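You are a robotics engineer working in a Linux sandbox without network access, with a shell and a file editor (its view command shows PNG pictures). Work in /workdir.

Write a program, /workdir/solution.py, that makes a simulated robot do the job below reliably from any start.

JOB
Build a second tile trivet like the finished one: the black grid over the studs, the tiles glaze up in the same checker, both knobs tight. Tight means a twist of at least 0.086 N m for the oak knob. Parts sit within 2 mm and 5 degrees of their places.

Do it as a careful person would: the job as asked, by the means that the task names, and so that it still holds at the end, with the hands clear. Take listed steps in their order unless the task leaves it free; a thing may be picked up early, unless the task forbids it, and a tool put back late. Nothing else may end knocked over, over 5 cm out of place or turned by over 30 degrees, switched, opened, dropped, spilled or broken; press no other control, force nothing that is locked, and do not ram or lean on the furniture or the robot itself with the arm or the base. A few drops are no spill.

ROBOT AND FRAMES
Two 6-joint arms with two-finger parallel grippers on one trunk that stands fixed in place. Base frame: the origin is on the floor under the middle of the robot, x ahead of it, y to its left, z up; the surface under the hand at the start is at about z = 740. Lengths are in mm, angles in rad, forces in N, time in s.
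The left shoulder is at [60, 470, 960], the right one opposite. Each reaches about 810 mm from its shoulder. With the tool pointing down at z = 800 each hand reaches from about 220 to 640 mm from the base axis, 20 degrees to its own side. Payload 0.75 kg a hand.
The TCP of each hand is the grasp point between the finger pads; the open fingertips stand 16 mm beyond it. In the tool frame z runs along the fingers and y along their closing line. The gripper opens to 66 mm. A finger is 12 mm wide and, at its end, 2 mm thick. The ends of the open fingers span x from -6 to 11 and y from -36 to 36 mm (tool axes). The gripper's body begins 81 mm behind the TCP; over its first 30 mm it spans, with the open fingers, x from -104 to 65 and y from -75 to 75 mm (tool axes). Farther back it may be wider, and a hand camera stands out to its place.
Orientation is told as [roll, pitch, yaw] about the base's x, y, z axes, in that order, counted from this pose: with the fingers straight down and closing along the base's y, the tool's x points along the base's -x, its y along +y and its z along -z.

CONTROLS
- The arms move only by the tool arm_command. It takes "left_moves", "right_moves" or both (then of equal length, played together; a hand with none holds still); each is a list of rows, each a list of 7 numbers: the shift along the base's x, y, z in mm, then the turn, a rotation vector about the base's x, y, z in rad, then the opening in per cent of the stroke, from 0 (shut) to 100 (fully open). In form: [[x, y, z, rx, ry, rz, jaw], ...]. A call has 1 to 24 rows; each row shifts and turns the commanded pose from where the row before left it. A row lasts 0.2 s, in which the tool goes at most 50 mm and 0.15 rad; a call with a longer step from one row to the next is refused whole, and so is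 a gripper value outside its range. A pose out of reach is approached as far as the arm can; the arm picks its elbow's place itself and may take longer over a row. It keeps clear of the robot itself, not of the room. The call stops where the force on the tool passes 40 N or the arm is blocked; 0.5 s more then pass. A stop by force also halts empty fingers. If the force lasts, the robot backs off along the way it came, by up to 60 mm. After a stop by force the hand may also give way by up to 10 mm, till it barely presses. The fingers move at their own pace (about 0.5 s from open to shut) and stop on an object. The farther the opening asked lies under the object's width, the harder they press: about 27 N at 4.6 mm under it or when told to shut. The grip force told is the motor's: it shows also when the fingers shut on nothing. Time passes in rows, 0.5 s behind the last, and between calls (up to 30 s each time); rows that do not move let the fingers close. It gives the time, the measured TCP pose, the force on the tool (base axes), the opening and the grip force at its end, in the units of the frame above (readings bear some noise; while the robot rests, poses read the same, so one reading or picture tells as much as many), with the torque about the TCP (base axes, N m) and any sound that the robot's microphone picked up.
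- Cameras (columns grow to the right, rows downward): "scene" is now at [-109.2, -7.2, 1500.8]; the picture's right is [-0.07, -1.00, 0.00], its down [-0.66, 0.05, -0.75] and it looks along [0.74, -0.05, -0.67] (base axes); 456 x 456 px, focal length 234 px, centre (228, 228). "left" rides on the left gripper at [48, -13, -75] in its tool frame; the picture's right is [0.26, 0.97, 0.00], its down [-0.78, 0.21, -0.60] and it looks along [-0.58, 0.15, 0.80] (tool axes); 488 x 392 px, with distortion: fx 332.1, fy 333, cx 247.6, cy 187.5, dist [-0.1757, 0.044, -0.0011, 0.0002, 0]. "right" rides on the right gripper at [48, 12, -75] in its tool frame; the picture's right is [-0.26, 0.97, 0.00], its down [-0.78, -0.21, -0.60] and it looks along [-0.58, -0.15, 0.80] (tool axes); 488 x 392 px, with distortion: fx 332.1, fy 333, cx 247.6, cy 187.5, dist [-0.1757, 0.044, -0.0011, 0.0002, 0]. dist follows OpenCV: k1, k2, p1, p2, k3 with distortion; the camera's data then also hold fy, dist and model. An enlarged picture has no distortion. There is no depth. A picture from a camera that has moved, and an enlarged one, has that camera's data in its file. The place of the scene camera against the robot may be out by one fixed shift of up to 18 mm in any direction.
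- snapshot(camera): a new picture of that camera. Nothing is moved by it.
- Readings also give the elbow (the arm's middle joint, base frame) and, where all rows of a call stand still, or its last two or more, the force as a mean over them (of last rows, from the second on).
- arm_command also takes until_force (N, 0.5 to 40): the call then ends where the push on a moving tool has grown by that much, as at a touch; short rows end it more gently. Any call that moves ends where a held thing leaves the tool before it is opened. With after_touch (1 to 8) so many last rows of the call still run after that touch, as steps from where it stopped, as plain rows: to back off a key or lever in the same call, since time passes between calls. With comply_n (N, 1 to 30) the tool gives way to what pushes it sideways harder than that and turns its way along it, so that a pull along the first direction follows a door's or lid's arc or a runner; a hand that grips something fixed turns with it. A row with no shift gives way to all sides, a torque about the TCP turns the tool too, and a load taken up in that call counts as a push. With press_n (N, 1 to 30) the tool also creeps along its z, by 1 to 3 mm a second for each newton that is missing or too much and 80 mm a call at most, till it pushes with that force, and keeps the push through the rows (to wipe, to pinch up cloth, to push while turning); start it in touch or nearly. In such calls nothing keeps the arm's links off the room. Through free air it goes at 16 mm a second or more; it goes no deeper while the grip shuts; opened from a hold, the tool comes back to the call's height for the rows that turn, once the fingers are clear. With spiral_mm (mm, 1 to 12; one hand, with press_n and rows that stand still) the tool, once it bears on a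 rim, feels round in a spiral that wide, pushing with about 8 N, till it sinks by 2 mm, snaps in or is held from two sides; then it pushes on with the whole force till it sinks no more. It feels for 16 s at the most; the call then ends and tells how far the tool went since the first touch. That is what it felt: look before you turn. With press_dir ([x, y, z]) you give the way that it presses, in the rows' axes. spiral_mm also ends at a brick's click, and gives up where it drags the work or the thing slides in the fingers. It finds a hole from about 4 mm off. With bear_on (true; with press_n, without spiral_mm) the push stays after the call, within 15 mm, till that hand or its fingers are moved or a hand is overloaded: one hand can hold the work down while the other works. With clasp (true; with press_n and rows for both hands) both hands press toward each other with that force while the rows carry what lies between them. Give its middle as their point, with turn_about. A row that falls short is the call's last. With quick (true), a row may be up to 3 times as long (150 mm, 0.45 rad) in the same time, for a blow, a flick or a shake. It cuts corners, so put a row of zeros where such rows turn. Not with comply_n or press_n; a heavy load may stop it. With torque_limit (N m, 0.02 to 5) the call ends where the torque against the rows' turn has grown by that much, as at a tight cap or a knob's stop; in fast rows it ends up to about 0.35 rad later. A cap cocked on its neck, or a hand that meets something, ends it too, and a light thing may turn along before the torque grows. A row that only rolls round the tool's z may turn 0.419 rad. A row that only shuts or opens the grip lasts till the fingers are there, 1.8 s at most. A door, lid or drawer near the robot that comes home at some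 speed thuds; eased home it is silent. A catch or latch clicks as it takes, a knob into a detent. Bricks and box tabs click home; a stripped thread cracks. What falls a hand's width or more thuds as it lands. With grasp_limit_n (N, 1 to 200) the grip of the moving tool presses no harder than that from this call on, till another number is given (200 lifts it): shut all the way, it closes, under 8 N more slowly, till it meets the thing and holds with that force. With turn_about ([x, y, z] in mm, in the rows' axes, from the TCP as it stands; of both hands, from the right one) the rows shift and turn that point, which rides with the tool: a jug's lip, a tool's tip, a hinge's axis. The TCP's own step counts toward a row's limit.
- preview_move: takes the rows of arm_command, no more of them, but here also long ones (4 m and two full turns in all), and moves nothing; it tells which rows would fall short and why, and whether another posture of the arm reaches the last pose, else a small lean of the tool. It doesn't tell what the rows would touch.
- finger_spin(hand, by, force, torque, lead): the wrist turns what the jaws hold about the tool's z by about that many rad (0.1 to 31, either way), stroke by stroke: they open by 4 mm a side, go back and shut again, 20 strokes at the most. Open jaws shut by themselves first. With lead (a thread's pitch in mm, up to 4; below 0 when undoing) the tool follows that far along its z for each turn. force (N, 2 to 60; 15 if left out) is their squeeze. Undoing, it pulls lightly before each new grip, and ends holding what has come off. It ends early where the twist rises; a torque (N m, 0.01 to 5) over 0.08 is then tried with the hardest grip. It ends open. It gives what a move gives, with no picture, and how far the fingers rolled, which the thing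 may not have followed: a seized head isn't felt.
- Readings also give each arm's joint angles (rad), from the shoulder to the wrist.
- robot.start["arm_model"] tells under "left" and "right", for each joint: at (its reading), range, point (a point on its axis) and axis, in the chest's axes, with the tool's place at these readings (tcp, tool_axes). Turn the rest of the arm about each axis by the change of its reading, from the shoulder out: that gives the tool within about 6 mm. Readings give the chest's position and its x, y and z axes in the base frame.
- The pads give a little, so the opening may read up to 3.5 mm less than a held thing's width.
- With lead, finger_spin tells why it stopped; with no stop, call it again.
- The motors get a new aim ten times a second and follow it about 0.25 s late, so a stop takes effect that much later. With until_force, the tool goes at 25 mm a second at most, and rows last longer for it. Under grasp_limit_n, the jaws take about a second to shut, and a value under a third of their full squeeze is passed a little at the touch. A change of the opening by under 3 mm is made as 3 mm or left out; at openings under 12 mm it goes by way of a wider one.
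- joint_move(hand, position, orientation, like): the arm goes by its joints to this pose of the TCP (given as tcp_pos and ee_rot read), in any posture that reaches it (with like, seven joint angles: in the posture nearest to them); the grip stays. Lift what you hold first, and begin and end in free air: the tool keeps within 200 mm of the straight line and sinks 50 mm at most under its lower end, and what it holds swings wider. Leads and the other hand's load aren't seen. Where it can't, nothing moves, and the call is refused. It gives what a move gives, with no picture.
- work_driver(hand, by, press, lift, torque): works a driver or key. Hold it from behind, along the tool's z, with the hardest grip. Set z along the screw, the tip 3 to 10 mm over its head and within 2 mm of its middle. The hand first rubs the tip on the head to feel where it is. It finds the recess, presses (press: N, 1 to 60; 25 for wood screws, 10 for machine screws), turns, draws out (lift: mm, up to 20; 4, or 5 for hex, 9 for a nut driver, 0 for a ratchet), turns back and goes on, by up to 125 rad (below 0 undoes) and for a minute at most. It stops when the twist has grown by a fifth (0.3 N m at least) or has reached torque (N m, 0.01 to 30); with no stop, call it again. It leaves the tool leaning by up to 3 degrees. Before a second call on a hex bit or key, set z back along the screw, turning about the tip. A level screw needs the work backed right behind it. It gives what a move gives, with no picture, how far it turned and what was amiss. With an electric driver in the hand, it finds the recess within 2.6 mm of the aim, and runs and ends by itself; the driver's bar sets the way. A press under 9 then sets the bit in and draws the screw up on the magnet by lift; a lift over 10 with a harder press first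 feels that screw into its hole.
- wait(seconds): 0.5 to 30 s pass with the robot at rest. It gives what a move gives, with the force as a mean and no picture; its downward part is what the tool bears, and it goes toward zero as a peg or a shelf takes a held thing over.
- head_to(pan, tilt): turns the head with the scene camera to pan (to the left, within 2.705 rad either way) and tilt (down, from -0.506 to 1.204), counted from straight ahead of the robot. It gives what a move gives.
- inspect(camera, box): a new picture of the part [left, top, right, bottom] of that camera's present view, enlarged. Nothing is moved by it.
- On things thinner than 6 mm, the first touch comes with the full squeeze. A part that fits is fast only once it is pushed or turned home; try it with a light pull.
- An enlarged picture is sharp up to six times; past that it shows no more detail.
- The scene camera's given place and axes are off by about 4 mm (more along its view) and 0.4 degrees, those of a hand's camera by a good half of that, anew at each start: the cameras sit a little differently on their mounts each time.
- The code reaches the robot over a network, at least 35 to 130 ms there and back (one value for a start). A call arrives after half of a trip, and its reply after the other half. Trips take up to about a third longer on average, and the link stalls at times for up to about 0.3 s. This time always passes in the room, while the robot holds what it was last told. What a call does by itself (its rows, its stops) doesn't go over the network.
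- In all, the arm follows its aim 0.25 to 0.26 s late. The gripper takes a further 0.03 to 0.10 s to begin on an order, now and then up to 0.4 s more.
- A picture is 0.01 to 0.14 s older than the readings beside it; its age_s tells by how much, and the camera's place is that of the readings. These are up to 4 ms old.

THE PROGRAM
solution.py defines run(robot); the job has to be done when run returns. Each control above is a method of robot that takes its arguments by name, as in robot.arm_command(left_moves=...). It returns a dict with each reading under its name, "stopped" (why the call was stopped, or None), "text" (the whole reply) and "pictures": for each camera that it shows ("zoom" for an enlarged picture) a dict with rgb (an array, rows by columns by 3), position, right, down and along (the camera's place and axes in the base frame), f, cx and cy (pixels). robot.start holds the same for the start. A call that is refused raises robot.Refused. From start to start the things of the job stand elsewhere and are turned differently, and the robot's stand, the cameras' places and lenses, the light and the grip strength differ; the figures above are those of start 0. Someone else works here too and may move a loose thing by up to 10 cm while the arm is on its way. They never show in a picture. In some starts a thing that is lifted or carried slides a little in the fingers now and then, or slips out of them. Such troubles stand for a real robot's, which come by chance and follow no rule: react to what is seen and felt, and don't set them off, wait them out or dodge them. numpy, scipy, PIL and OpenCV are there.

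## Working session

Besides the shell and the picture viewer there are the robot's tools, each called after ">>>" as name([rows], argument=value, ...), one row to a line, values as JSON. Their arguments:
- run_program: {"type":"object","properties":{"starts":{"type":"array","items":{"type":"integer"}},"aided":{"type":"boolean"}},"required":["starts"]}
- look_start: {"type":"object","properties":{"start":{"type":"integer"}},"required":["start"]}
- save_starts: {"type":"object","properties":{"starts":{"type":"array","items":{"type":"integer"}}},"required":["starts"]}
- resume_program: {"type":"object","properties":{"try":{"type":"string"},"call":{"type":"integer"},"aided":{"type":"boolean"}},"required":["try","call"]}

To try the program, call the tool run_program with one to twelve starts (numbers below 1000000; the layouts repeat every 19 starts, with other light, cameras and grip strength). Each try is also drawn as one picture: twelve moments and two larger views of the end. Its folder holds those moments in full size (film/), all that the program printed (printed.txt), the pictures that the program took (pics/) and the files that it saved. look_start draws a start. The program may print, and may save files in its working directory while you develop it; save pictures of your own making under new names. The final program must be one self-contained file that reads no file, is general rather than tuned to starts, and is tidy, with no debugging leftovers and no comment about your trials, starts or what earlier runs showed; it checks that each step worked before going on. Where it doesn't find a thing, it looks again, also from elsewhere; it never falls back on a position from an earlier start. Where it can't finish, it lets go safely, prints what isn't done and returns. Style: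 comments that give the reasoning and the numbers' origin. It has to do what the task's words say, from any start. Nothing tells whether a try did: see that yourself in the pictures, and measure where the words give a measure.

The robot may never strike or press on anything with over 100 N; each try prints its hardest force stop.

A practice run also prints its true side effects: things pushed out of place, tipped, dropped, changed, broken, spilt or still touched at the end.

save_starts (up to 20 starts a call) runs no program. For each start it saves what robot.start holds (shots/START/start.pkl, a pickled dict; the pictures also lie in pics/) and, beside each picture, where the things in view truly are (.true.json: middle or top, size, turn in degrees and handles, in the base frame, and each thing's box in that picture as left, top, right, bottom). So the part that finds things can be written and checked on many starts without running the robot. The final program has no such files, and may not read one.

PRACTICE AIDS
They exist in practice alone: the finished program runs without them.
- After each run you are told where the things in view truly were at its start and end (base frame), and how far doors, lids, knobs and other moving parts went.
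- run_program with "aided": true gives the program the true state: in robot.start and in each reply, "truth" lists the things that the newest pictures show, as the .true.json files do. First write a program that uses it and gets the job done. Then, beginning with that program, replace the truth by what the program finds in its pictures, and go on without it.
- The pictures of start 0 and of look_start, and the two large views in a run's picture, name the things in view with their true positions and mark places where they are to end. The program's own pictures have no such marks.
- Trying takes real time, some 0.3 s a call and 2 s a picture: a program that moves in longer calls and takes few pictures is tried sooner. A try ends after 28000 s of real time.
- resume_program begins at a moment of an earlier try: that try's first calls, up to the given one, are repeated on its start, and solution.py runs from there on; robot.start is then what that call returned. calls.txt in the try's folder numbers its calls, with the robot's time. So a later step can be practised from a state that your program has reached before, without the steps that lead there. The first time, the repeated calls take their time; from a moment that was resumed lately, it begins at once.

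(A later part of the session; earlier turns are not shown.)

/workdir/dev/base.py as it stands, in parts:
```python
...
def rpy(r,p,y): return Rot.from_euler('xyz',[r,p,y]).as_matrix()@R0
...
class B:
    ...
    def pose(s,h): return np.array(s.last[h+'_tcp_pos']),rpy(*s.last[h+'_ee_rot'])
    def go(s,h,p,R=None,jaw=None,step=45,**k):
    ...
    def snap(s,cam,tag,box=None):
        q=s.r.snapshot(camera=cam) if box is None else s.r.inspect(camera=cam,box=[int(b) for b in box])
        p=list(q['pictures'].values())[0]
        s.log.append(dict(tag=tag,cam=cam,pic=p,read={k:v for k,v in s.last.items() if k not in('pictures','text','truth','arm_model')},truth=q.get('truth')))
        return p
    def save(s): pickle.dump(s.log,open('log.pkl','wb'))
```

View /workdir/v/a.png

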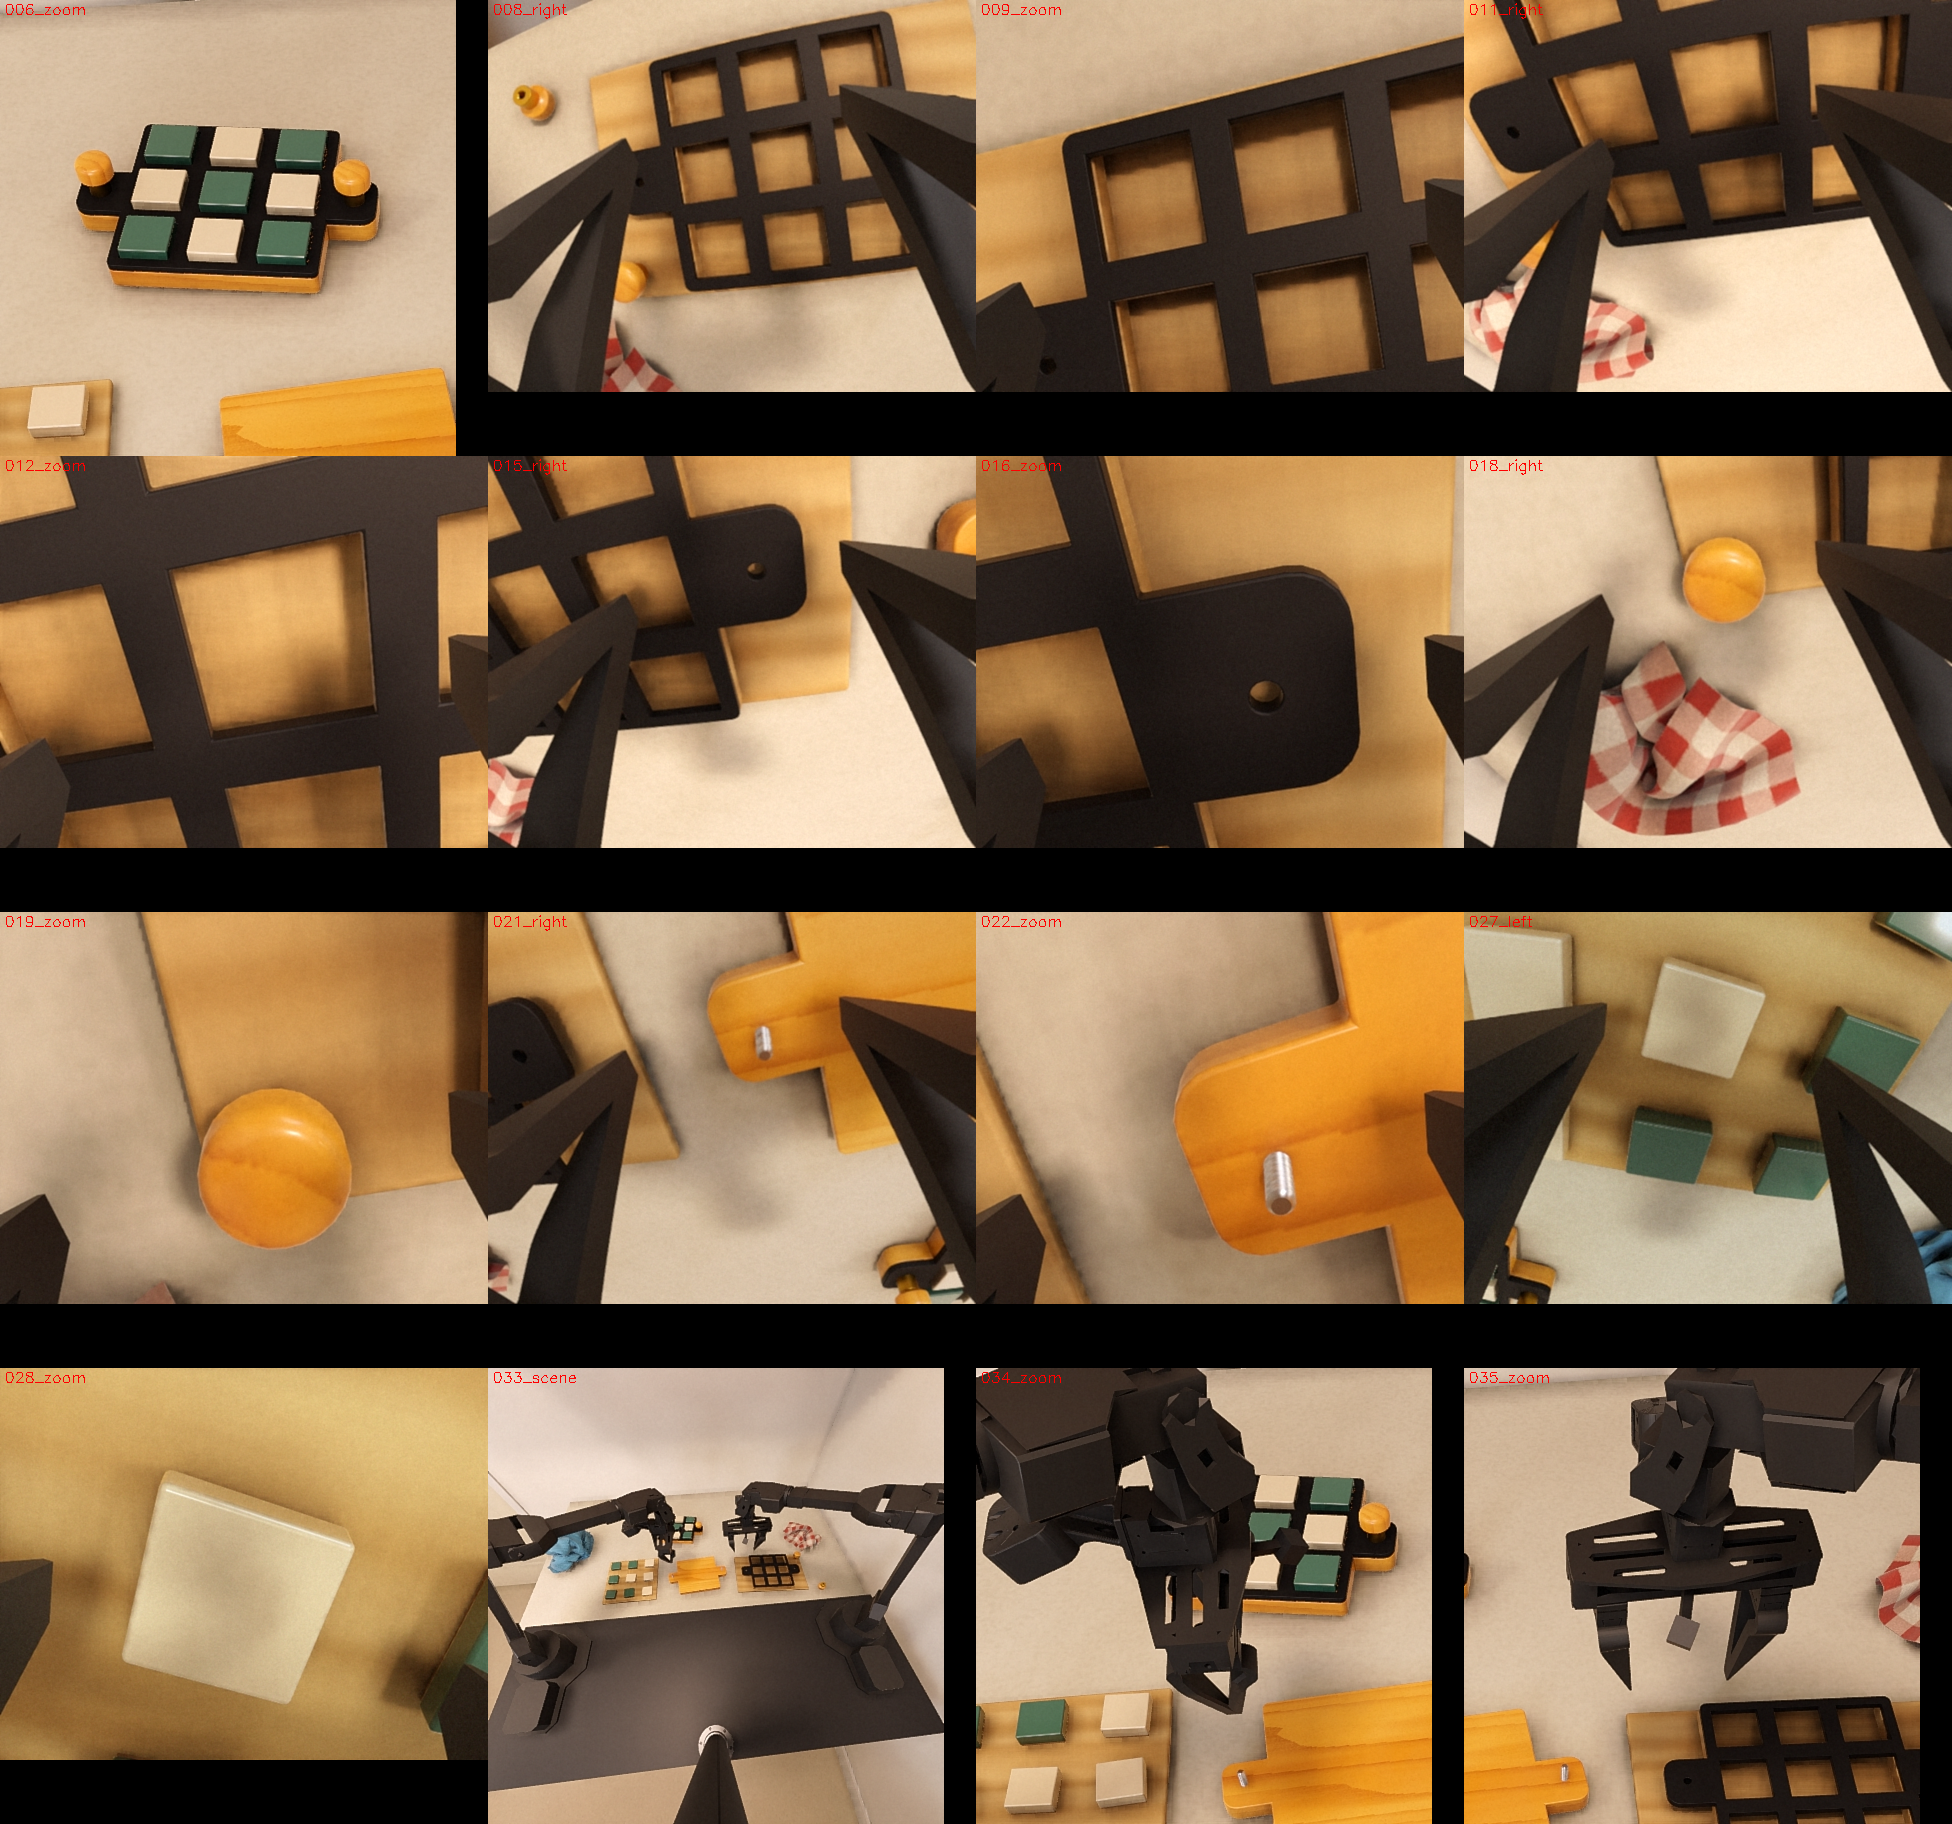

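```bash
cd /workdir; cat > dev/vis0.py <<'E'
import numpy as np, cv2, pickle
from scipy.spatial.transform import Rotation as Rot
from scipy.optimize import least_squares
from scipy.ndimage import map_coordinates
def rv(v): return Rot.from_rotvec(v).as_matrix()
def lg(R): return Rot.from_matrix(R).as_rotvec()
def Rz(a): return rv([0,0,a])
class View:
    def __init__(s,p):
        s.rgb=p['rgb']; s.f=p['f']; s.fy=p.get('fy',p['f']); s.cx=p['cx']-.5; s.cy=p['cy']-.5
        s.dist=p.get('dist'); R=np.array([p['right'],p['down'],p['along']]).T
        u,_,vt=np.linalg.svd(R); s.R=u@vt; s.p=np.array(p['position'],float)
        s.img=cv2.GaussianBlur(s.rgb.astype(np.float32),(0,0),0.7)
    def pix(s,Xc):
        x=Xc[...,0]/Xc[...,2]; y=Xc[...,1]/Xc[...,2]
        if s.dist is not None:
            k1,k2,p1,p2,k3=s.dist; r=x*x+y*y; g=1+r*(k1+r*(k2+r*k3))
            x,y=x*g+2*p1*x*y+p2*(r+2*x*x), y*g+p1*(r+2*y*y)+2*p2*x*y
        return np.stack([s.cx+s.f*x,s.cy+s.fy*y],-1)
    def sample(s,uv):
        return cv2.remap(s.img,uv[...,0].astype(np.float32),uv[...,1].astype(np.float32),cv2.INTER_CUBIC,borderMode=cv2.BORDER_REPLICATE)
def seg(a,b,n):
    a=np.array(a,float);b=np.array(b,float);t=(np.arange(n)+.5)/n
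    d=(b-a)/np.linalg.norm(b-a)
    return a+t[:,None]*(b-a),np.tile([d[1],-d[0]],(n,1))
def grid_model(pitch,pk,W,Wx,L,tw,hx,hr):
    S=[]
    for i in(-1,0,1):
        for j in(-1,0,1):
            c=np.array([i*pitch,j*pitch]);h=pk/2;m=h-3
            for k in range(4):
                R=Rz(k*np.pi/2)[:2,:2]; S.append(seg(c+R@[h,m],c+R@[h,-m],10))
    for k in(0,2):
        R=Rz(k*np.pi/2)[:2,:2]
        S.append(seg(R@[Wx/2-8,W/2],R@[-Wx/2+8,W/2],30))
        S.append(seg(R@[Wx/2,tw/2+5],R@[Wx/2,W/2-8],10));S.append(seg(R@[Wx/2,-W/2+8],R@[Wx/2,-tw/2-5],10))
        S.append(seg(R@[L/2,-10],R@[L/2,10],8))
        S.append(seg(R@[L/2-14,tw/2],R@[Wx/2+5,tw/2],8));S.append(seg(R@[Wx/2+5,-tw/2],R@[L/2-14,-tw/2],8))
    return np.vstack([a for a,b in S]),np.vstack([b for a,b in S])
def sil(P,N,C,z0,z1):
    vis=((C[:2]-P)*N).sum(1)>0
    return np.c_[P,np.where(vis,z0,z1)],np.c_[N,np.zeros(len(N))]
def find(v,R,t,X,N,rad,feat):
    uv=v.pix(X@R.T+t); T=np.cross(N,[0,0,1.]); d=v.pix((X+.1*T)@R.T+t)-uv; d/=np.linalg.norm(d,axis=1)[:,None]
    n=np.c_[d[:,1],-d[:,0]]; n*=np.sign(((v.pix((X+.1*N)@R.T+t)-uv)*n).sum(1))[:,None]
    o=np.arange(-rad,rad+.01,.5)
    pr=feat(sum(v.sample(uv[:,None]+o[None,:,None]*n[:,None]+k*d[:,None]) for k in(-1,0,1))/3)
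    g=pr[:,2:]-pr[:,:-2]; k=np.clip(g.argmax(1),1,g.shape[1]-2); i=np.arange(len(k))
    a,b,c=g[i,k-1],g[i,k],g[i,k+1]; off=o[k+1]+.25*(a-c)/np.minimum(a-2*b+c,-1e-6)
    H,W=v.rgb.shape[:2]; ok=(uv[:,0]>4)&(uv[:,0]<W-4)&(uv[:,1]>4)&(uv[:,1]<H-4)&(abs(off)<rad-1)
    return uv+off[:,None]*n,n,b*ok
def fit(v,R,t,fn,feat,rads,thr=5):
    for rad in rads:
        X,N=fn(-R.T@t); q,n,g=find(v,R,t,X,N,rad,feat); ok=g>thr
        def res(x): return ((v.pix(X[ok]@(R@rv(x[:3]/100)).T+t+x[3:])-q[ok])*n[ok]).sum(1)
        r=least_squares(res,np.zeros(6),loss='cauchy',f_scale=rad/8)
        R=R@rv(r.x[:3]/100); t=t+r.x[3:]
    return R,t,q,n,ok,r.fun
def draw(v,R,t,X,sc=1,im=None,col=(255,0,255)):
    if im is None: im=cv2.resize(v.rgb,None,fx=sc,fy=sc,interpolation=cv2.INTER_CUBIC)
    for u in (v.pix(X@R.T+t)+.5)*sc-.5:
        if abs(u).max()<5000: cv2.circle(im,(int(u[0]*16),int(u[1]*16)),12,col,-1,cv2.LINE_AA,4)
    return im
E
cat > m1.py <<'E'
import sys; sys.path.insert(0,'dev')
from vis0 import *
L=pickle.load(open('runs/005_start18/log.pkl','rb'))
for i,l in enumerate(L): print(i,l['tag'],l['cam'],l['pic']['f'],l['pic']['cx'],l['pic']['cy'])
par=[54,41.5,172,172,250,48,108,3.5]
feat=lambda c:c[...,0]*.6+c[...,1]*.4
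ims=[];F=[]
Ro=Rz(np.radians(-93));po=np.array([376,-298,761.])
for i in (2,4,5,6,7,8,9):
    v=View(L[i]['pic']); P,N=grid_model(*par)
    if L[i]['tag']!='gz': R=v.R.T@Ro; t=v.R.T@(po-v.p)
    R,t,q,n,ok,r=fit(v,R,t,lambda C:sil(P,N,C,0,6),feat,(25,25,15,15,8,4,4) if L[i]['tag']!='gz' else (6,4))
    Rc=Ro@R.T; print(i,ok.sum(),np.median(abs(r)).round(2),'cam err',(po-Rc@t-v.p).round(1),np.degrees(lg(Rc@v.R.T)).round(2))
    ims.append(draw(v,R,t,sil(P,N,-R.T@t,0,6)[0])); F.append((v,R,t,q,n,ok))
def res(x):
    p=[x[0],x[1],x[2],x[3],250,x[4],108,3.5]; P,N=grid_model(*p); out=[]
    for k,(v,R,t,q,n,ok) in enumerate(F):
        y=x[8+6*k:14+6*k]; X,NN=sil(P,N,-R.T@t,0,x[5])
        out.append((((v.pix(X@(R@rv(y[:3]/100)).T+t+y[3:])-q)*n).sum(1)+x[6])[ok])
    return np.concatenate(out)
r=least_squares(res,np.r_[54,41.5,172,172,48,6,0,0,np.zeros(6*len(F))],loss='cauchy',f_scale=.4)
print(r.x[:8].round(2),np.median(abs(r.fun)))
ims=[cv2.copyMakeBorder(i,0,456-i.shape[0],0,488-i.shape[1],0) for i in ims]+[np.zeros((456,488,3),np.uint8)]
cv2.imwrite('v/a.png',np.vstack([np.hstack(ims[:4]),np.hstack(ims[4:8])])[:,:,::-1])
E
python3 m1.py
```

```text
0 s scene 201.6 228.0 228.0
1 z scene 1209.4 342.0 348.0
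2 z scene 1209.4 -96.0 372.0
3 z scene 1209.4 456.0 606.0
4 g right 332.1 247.6 187.5
5 gz right 611.3 251.6 374.7
6 g right 332.1 247.6 187.5
7 gz right 611.3 251.6 374.7
8 g right 332.1 247.6 187.5
9 gz right 611.3 251.6 374.7
10 g right 332.1 247.6 187.5
11 gz right 611.3 251.6 374.7
12 g right 332.1 247.6 187.5
13 gz right 611.3 251.6 374.7
14 t left 332.1 247.6 187.5
15 tz left 611.3 251.6 374.7
16 s scene 201.6 228.0 228.0
17 z scene 1021.3 486.4 511.7
18 z scene 1021.3 70.9 542.1
2 362 0.71 cam err [ -6.5 -17.6 -39.4] [ 0.53 -1.29  0.27]
4 273 0.51 cam err [16.1  0.4 -8. ] [-2.97  3.42  0.63]
5 145 0.32 cam err [ 20.7   1.8 -11. ] [-3.21  4.68  0.9 ]
6 191 0.55 cam err [-6.2 -4.8 -8.4] [-1.02 -3.59  2.36]
7 73 0.4 cam err [-2.4 -6.1 -8.2] [-0.37 -2.26  2.09]
8 129 0.26 cam err [-2.8 -5.5 -6.3] [-1.42 -2.86  1.47]
9 52 0.26 cam err [7.1 1.  3.8] [-2.77  2.33 -0.01]
[5.42500e+01 4.06100e+01 1.65760e+02 1.66050e+02 4.60200e+01 5.49000e+00
 2.20000e-01 5.86984e+03] 0.131061769911768
```

View /workdir/v/a.png

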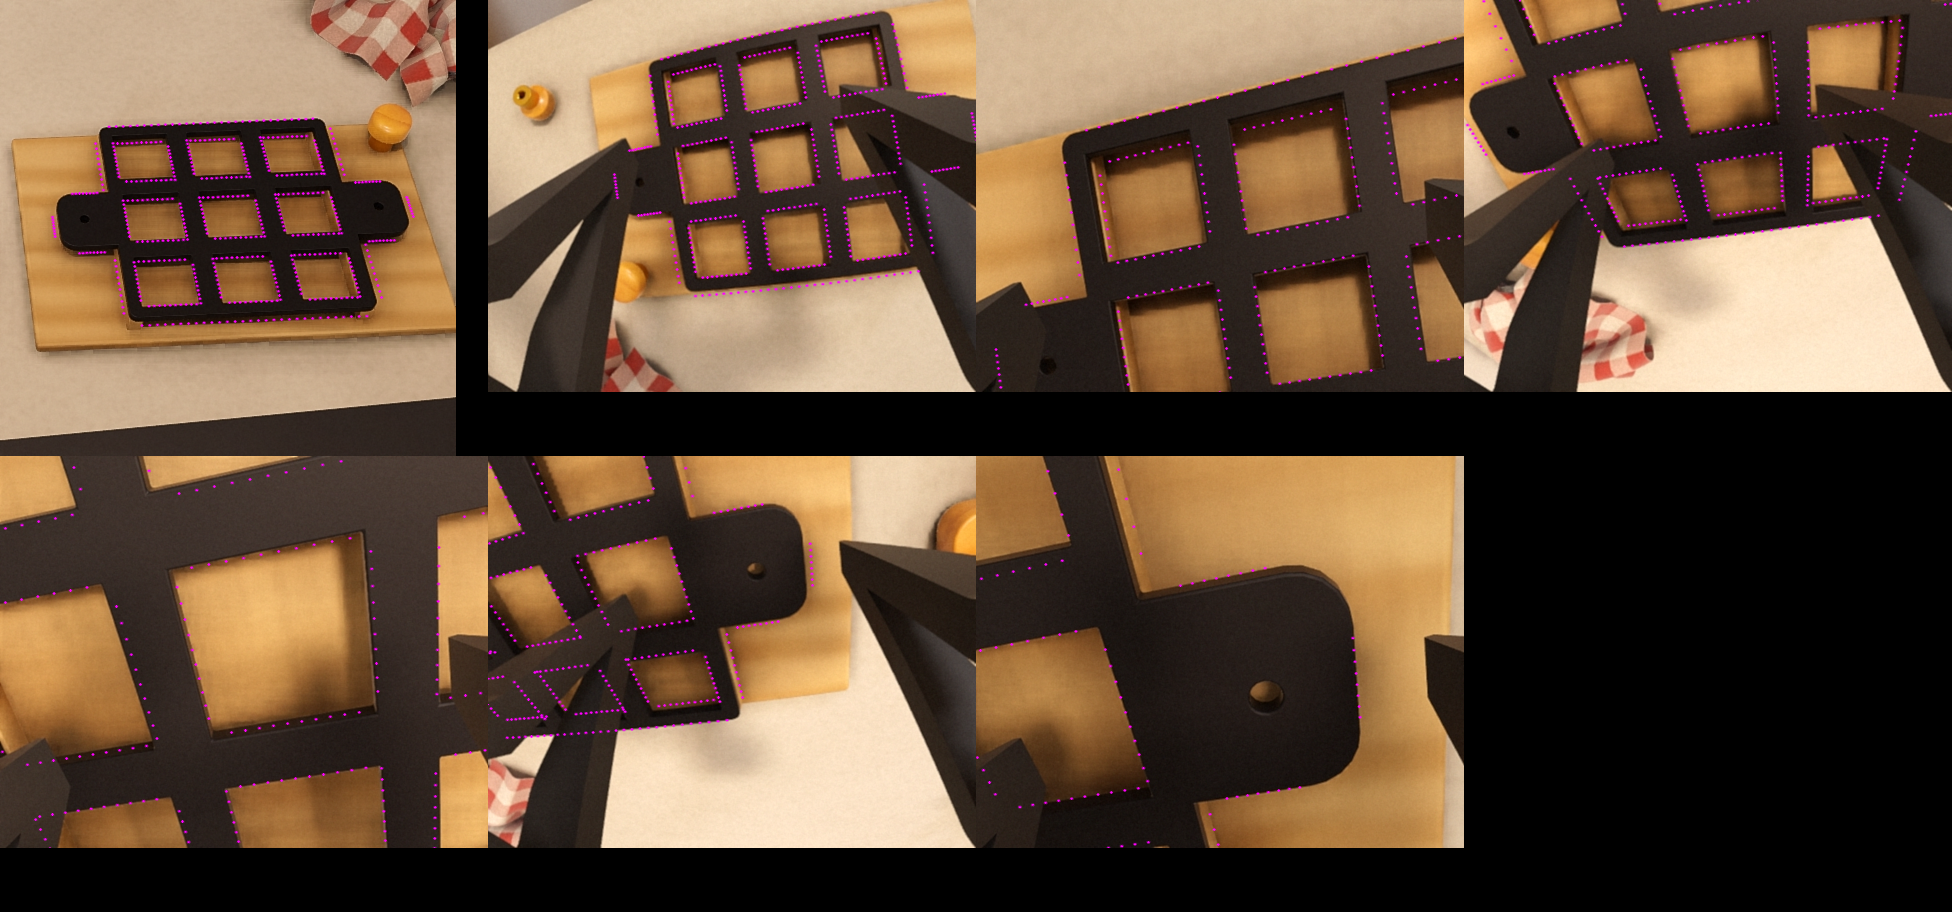

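```bash
cd /workdir; cat > m1.py <<'E'
import sys; sys.path.insert(0,'dev')
from vis0 import *
L=pickle.load(open('runs/005_start18/log.pkl','rb'))
par=[56,42,172,172,250,48,108,3.5]
feat=lambda c:40*np.log(np.clip(c[...,0],1,110)+10)
ims=[];F=[]
Ro=Rz(np.radians(-93));po=np.array([376,-298,761.])
for i in (2,4,5,6,7,8,9):
    v=View(L[i]['pic']); P,N=grid_model(*par)
    if L[i]['tag']!='gz': R=v.R.T@Ro; t=v.R.T@(po-v.p)
    R,t,q,n,ok,r=fit(v,R,t,lambda C:sil(P,N,C,0,6),feat,(25,25,15,15,8,4,4) if L[i]['tag']!='gz' else (6,4,4),3)
    Rc=Ro@R.T; print(i,ok.sum(),np.median(abs(r)).round(2),'cam err',(po-Rc@t-v.p).round(1),np.degrees(lg(Rc@v.R.T)).round(2))
    F.append((v,R,t,q,n,ok))
def res(x):
    p=[x[0],x[1],172,x[3],x[2],x[4],108,3.5]; P,N=grid_model(*p); out=[]
    for k,(v,R,t,q,n,ok) in enumerate(F):
        y=x[8+6*k:14+6*k]; X,NN=sil(P,N,-R.T@t,0,x[5])
        out.append((((v.pix(X@(R@rv(y[:3]/100)).T+t+y[3:])-q)*n).sum(1)+x[6])[ok])
    return np.concatenate(out)
r=least_squares(res,np.r_[56,42,250,172,48,6,0,0,np.zeros(6*len(F))],loss='cauchy',f_scale=.4)
print('pitch pk L Wx tw th bias',r.x[:7].round(2),np.median(abs(r.fun)))
# rectified views on the top plane
def rect(v,R,t,x0,x1,y0,y1,z,s):
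    g=np.stack(np.meshgrid(np.arange(x0,x1,1/s),np.arange(y0,y1,1/s)),-1); X=np.dstack([g,np.full(g.shape[:2],z)])
    im=v.sample(v.pix(X@R.T+t)); im=(255*(np.clip(im,0,255)/255)**.5).astype(np.uint8)
    for x in range(int(np.ceil(x0/5)*5),x1,5): cv2.line(im,(int((x-x0)*s),0),(int((x-x0)*s),12),(255,0,0),1); cv2.putText(im,str(x),(int((x-x0)*s)-8,24),0,.35,(255,0,0))
    for y in range(int(np.ceil(y0/5)*5),y1,5): cv2.line(im,(0,int((y-y0)*s)),(12,int((y-y0)*s)),(255,0,0),1); cv2.putText(im,str(y),(14,int((y-y0)*s)+4),0,.35,(255,0,0))
    return im
v,R,t=F[6][:3]; a=rect(v,R,t,-130,-70,-30,30,6,14)
v,R,t=F[4][:3]; b=rect(v,R,t,-30,30,-30,30,6,14)
cv2.imwrite('v/a.png',np.hstack([a,b])[:,:,::-1])
E
python3 m1.py
```

```text
2 447 0.32 cam err [-1.1 -6.  -2.7] [ 0.53  0.42 -0.08]
4 373 0.4 cam err [ 3.4 -0.2 -3. ] [-2.71  0.32  0.65]
5 198 0.23 cam err [ 8.7  1.2 -5. ] [-3.1   1.56  0.65]
6 264 0.4 cam err [-2.1 -0.9 -3.1] [-1.84 -1.76  1.13]
7 127 0.16 cam err [-1.2 -0.4 -3.4] [-1.99 -1.49  1.02]
8 180 0.5 cam err [-2.2 -2.7 -2.7] [-1.41 -2.    1.54]
9 49 0.1 cam err [-0.3  0.9 -4.7] [-3.01 -1.56  1.01]
pitch pk L Wx tw th bias [ 56.68  42.09 252.78 172.19  47.76   5.52  -0.38] 0.15293787287638738
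```

View /workdir/v/a.png

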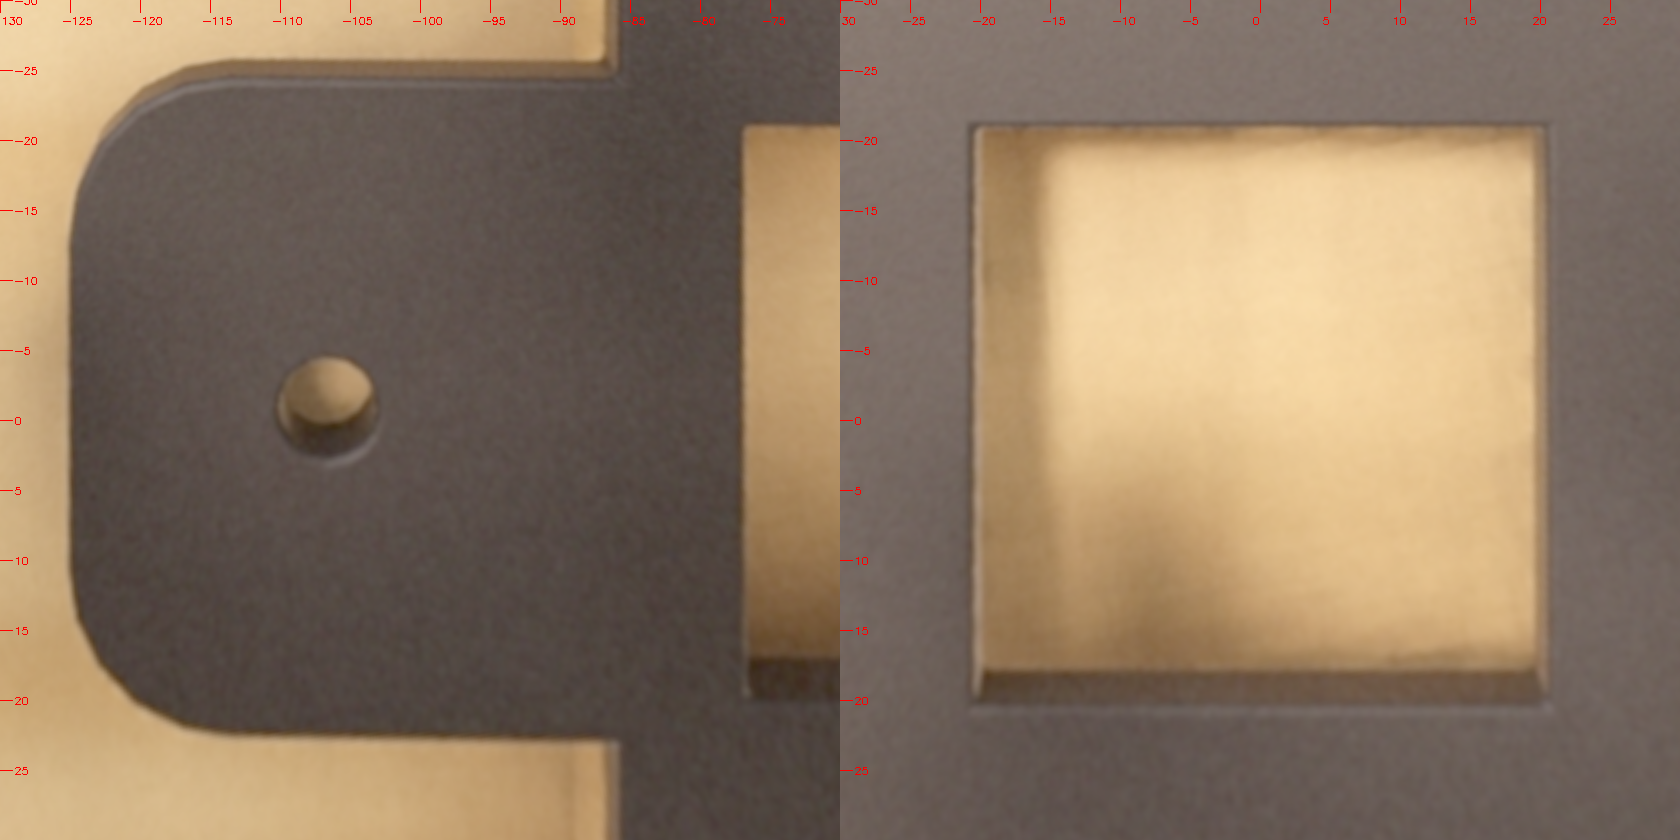

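```bash
cd /workdir; cat > dev/e2.py <<'E'
def run(robot):
    b=B(robot); h='right'
    b.go('left',[250,470,1100],rpy(0,0,0))
    b.go(h,[376,-298,950],rpy(0,0,0))
    P=np.array([376,-298,850.]); b.go(h,P); b.snap(h,'s')
    def rec(tag,pic):
        p,R=b.pose(h)
        b.log.append(dict(tag='r'+tag,cmd=b.cmd[h],read={k:v for k,v in b.last.items() if k not in('pictures','text','truth','arm_model')}))
        if pic: b.snap(h,tag)
    for ax in range(3):
        for sg,n in((1,8),(-1,14),(1,6)):
            for i in range(n):
                P[ax]+=sg*1.5; b.go(h,P.copy()); rec('x%d'%ax,i%2==1)
    for i in range(3):
        b.last=robot.wait(seconds=2); rec('w',False)
    rng=np.random.default_rng(0)
    for i in range(30):
        yaw=rng.uniform(-1.6,1.6); pit=rng.uniform(-.45,.6)
        R=rpy(0,pit,yaw); c=np.array([376,-298,767.])+np.r_[rng.uniform(-40,40,2),0]
        al=R@[-0.58,-0.15,0.8]; cam=c-al*rng.uniform(190,260); P=cam-R@[48,12,-75]; P[2]=max(P[2],840)
        b.go(h,P,R); rec('p',True)
    b.save()
E
cat dev/base.py dev/e2.py > solution.py
```

```text
(no output)
```

>>> run_program(starts=[18,37])

```text
start 18: the program ran to its end; ended at 158 s after 193 calls; force stops 0; side effects: none; picture: runs/006_start18/film.png
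truly, at the start (base frame, mm): bare oak plinth middle [393.0, 19.0, 758.0], turned -86.0 degrees; black tile grid middle [376.0, -298.0, 764.0], turned -93.0 degrees; green tile middle [326.0, 379.0, 756.0], turned -94.0 degrees; cream tile middle [326.0, 231.0, 756.0], turned -89.0 degrees; green tile middle [326.0, 305.0, 756.0], turned -87.0 degrees; cream tile middle [400.0, 231.0, 756.0], turned -86.0 degrees; green tile middle [400.0, 379.0, 756.0], turned -91.0 degrees; cream tile middle [400.0, 305.0, 756.0], turned -93.0 degrees; green tile middle [474.0, 305.0, 756.0], turned -90.0 degrees; cream tile middle [474.0, 231.0, 756.0], turned -92.0 degrees; green tile middle [474.0, 379.0, 756.0], turned -88.0 degrees; oak knob middle [278.0, -497.0, 756.0], turned -13.0 degrees; oak knob middle [442.0, -433.0, 765.0], turned -93.0 degrees; tile board middle [400.0, 305.0, 744.0], turned -90.0 degrees; grid board middle [376.0, -298.0, 750.0], turned -93.0 degrees
truly, at the end (base frame, mm): bare oak plinth middle [393.0, 19.0, 758.0], turned -86.0 degrees; black tile grid middle [376.0, -298.0, 764.0], turned -93.0 degrees; green tile middle [326.0, 379.0, 756.0], turned -94.0 degrees; cream tile middle [326.0, 231.0, 756.0], turned -89.0 degrees; green tile middle [326.0, 305.0, 756.0], turned -87.0 degrees; cream tile middle [400.0, 231.0, 756.0], turned -86.0 degrees; green tile middle [400.0, 379.0, 756.0], turned -91.0 degrees; cream tile middle [400.0, 305.0, 756.0], turned -93.0 degrees; green tile middle [474.0, 305.0, 756.0], turned -90.0 degrees; cream tile middle [474.0, 231.0, 756.0], turned -92.0 degrees; green tile middle [474.0, 379.0, 756.0], turned -88.0 degrees; oak knob middle [278.0, -497.0, 756.0], turned -13.0 degrees; oak knob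 middle [442.0, -433.0, 765.0], turned -93.0 degrees; grid board middle [376.0, -298.0, 750.0], turned -93.0 degrees; red napkin middle [569.0, -509.0, 758.0], its own corners [[564.0, -594.0, 741.0], [482.0, -475.0, 741.0], [512.0, -463.0, 741.0], [668.0, -476.0, 741.0]], 29% lying open; tile board middle [400.0, 305.0, 744.0], turned -90.0 degrees

start 37: the program ran to its end; ended at 152 s after 193 calls; force stops 0; side effects: none; picture: runs/006_start37/film.png
truly, at the start (base frame, mm): bare oak plinth middle [393.0, 19.0, 758.0], turned -86.0 degrees; black tile grid middle [376.0, -298.0, 764.0], turned -93.0 degrees; green tile middle [326.0, 379.0, 756.0], turned -94.0 degrees; cream tile middle [326.0, 231.0, 756.0], turned -89.0 degrees; green tile middle [326.0, 305.0, 756.0], turned -87.0 degrees; cream tile middle [400.0, 231.0, 756.0], turned -86.0 degrees; green tile middle [400.0, 379.0, 756.0], turned -91.0 degrees; cream tile middle [400.0, 305.0, 756.0], turned -93.0 degrees; green tile middle [474.0, 305.0, 756.0], turned -90.0 degrees; cream tile middle [474.0, 231.0, 756.0], turned -92.0 degrees; green tile middle [474.0, 379.0, 756.0], turned -88.0 degrees; oak knob middle [278.0, -497.0, 756.0], turned -13.0 degrees; oak knob middle [442.0, -433.0, 765.0], turned -93.0 degrees; tile board middle [400.0, 305.0, 744.0], turned -90.0 degrees; grid board middle [376.0, -298.0, 750.0], turned -93.0 degrees; finished tile trivet middle [685.0, 102.0, 769.0], turned -99.0 degrees
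truly, at the end (base frame, mm): bare oak plinth middle [393.0, 19.0, 758.0], turned -86.0 degrees; black tile grid middle [376.0, -298.0, 764.0], turned -93.0 degrees; green tile middle [326.0, 379.0, 756.0], turned -94.0 degrees; cream tile middle [326.0, 231.0, 756.0], turned -89.0 degrees; green tile middle [326.0, 305.0, 756.0], turned -87.0 degrees; cream tile middle [400.0, 231.0, 756.0], turned -86.0 degrees; green tile middle [400.0, 379.0, 756.0], turned -91.0 degrees; cream tile middle [400.0, 305.0, 756.0], turned -93.0 degrees; green tile middle [474.0, 305.0, 756.0], turned -90.0 degrees; cream tile middle [474.0, 231.0, 756.0], turned -92.0 degrees; green tile middle [474.0, 379.0, 756.0], turned -88.0 degrees; oak knob middle [278.0, -497.0, 756.0], turned -13.0 degrees; oak knob middle [442.0, -433.0, 765.0], turned -93.0 degrees; grid board middle [376.0, -298.0, 750.0], turned -93.0 degrees; red napkin middle [569.0, -508.0, 758.0], its own corners [[564.0, -593.0, 741.0], [483.0, -475.0, 741.0], [512.0, -463.0, 741.0], [669.0, -475.0, 741.0]], 29% lying open; tile board middle [400.0, 305.0, 744.0], turned -90.0 degrees
```

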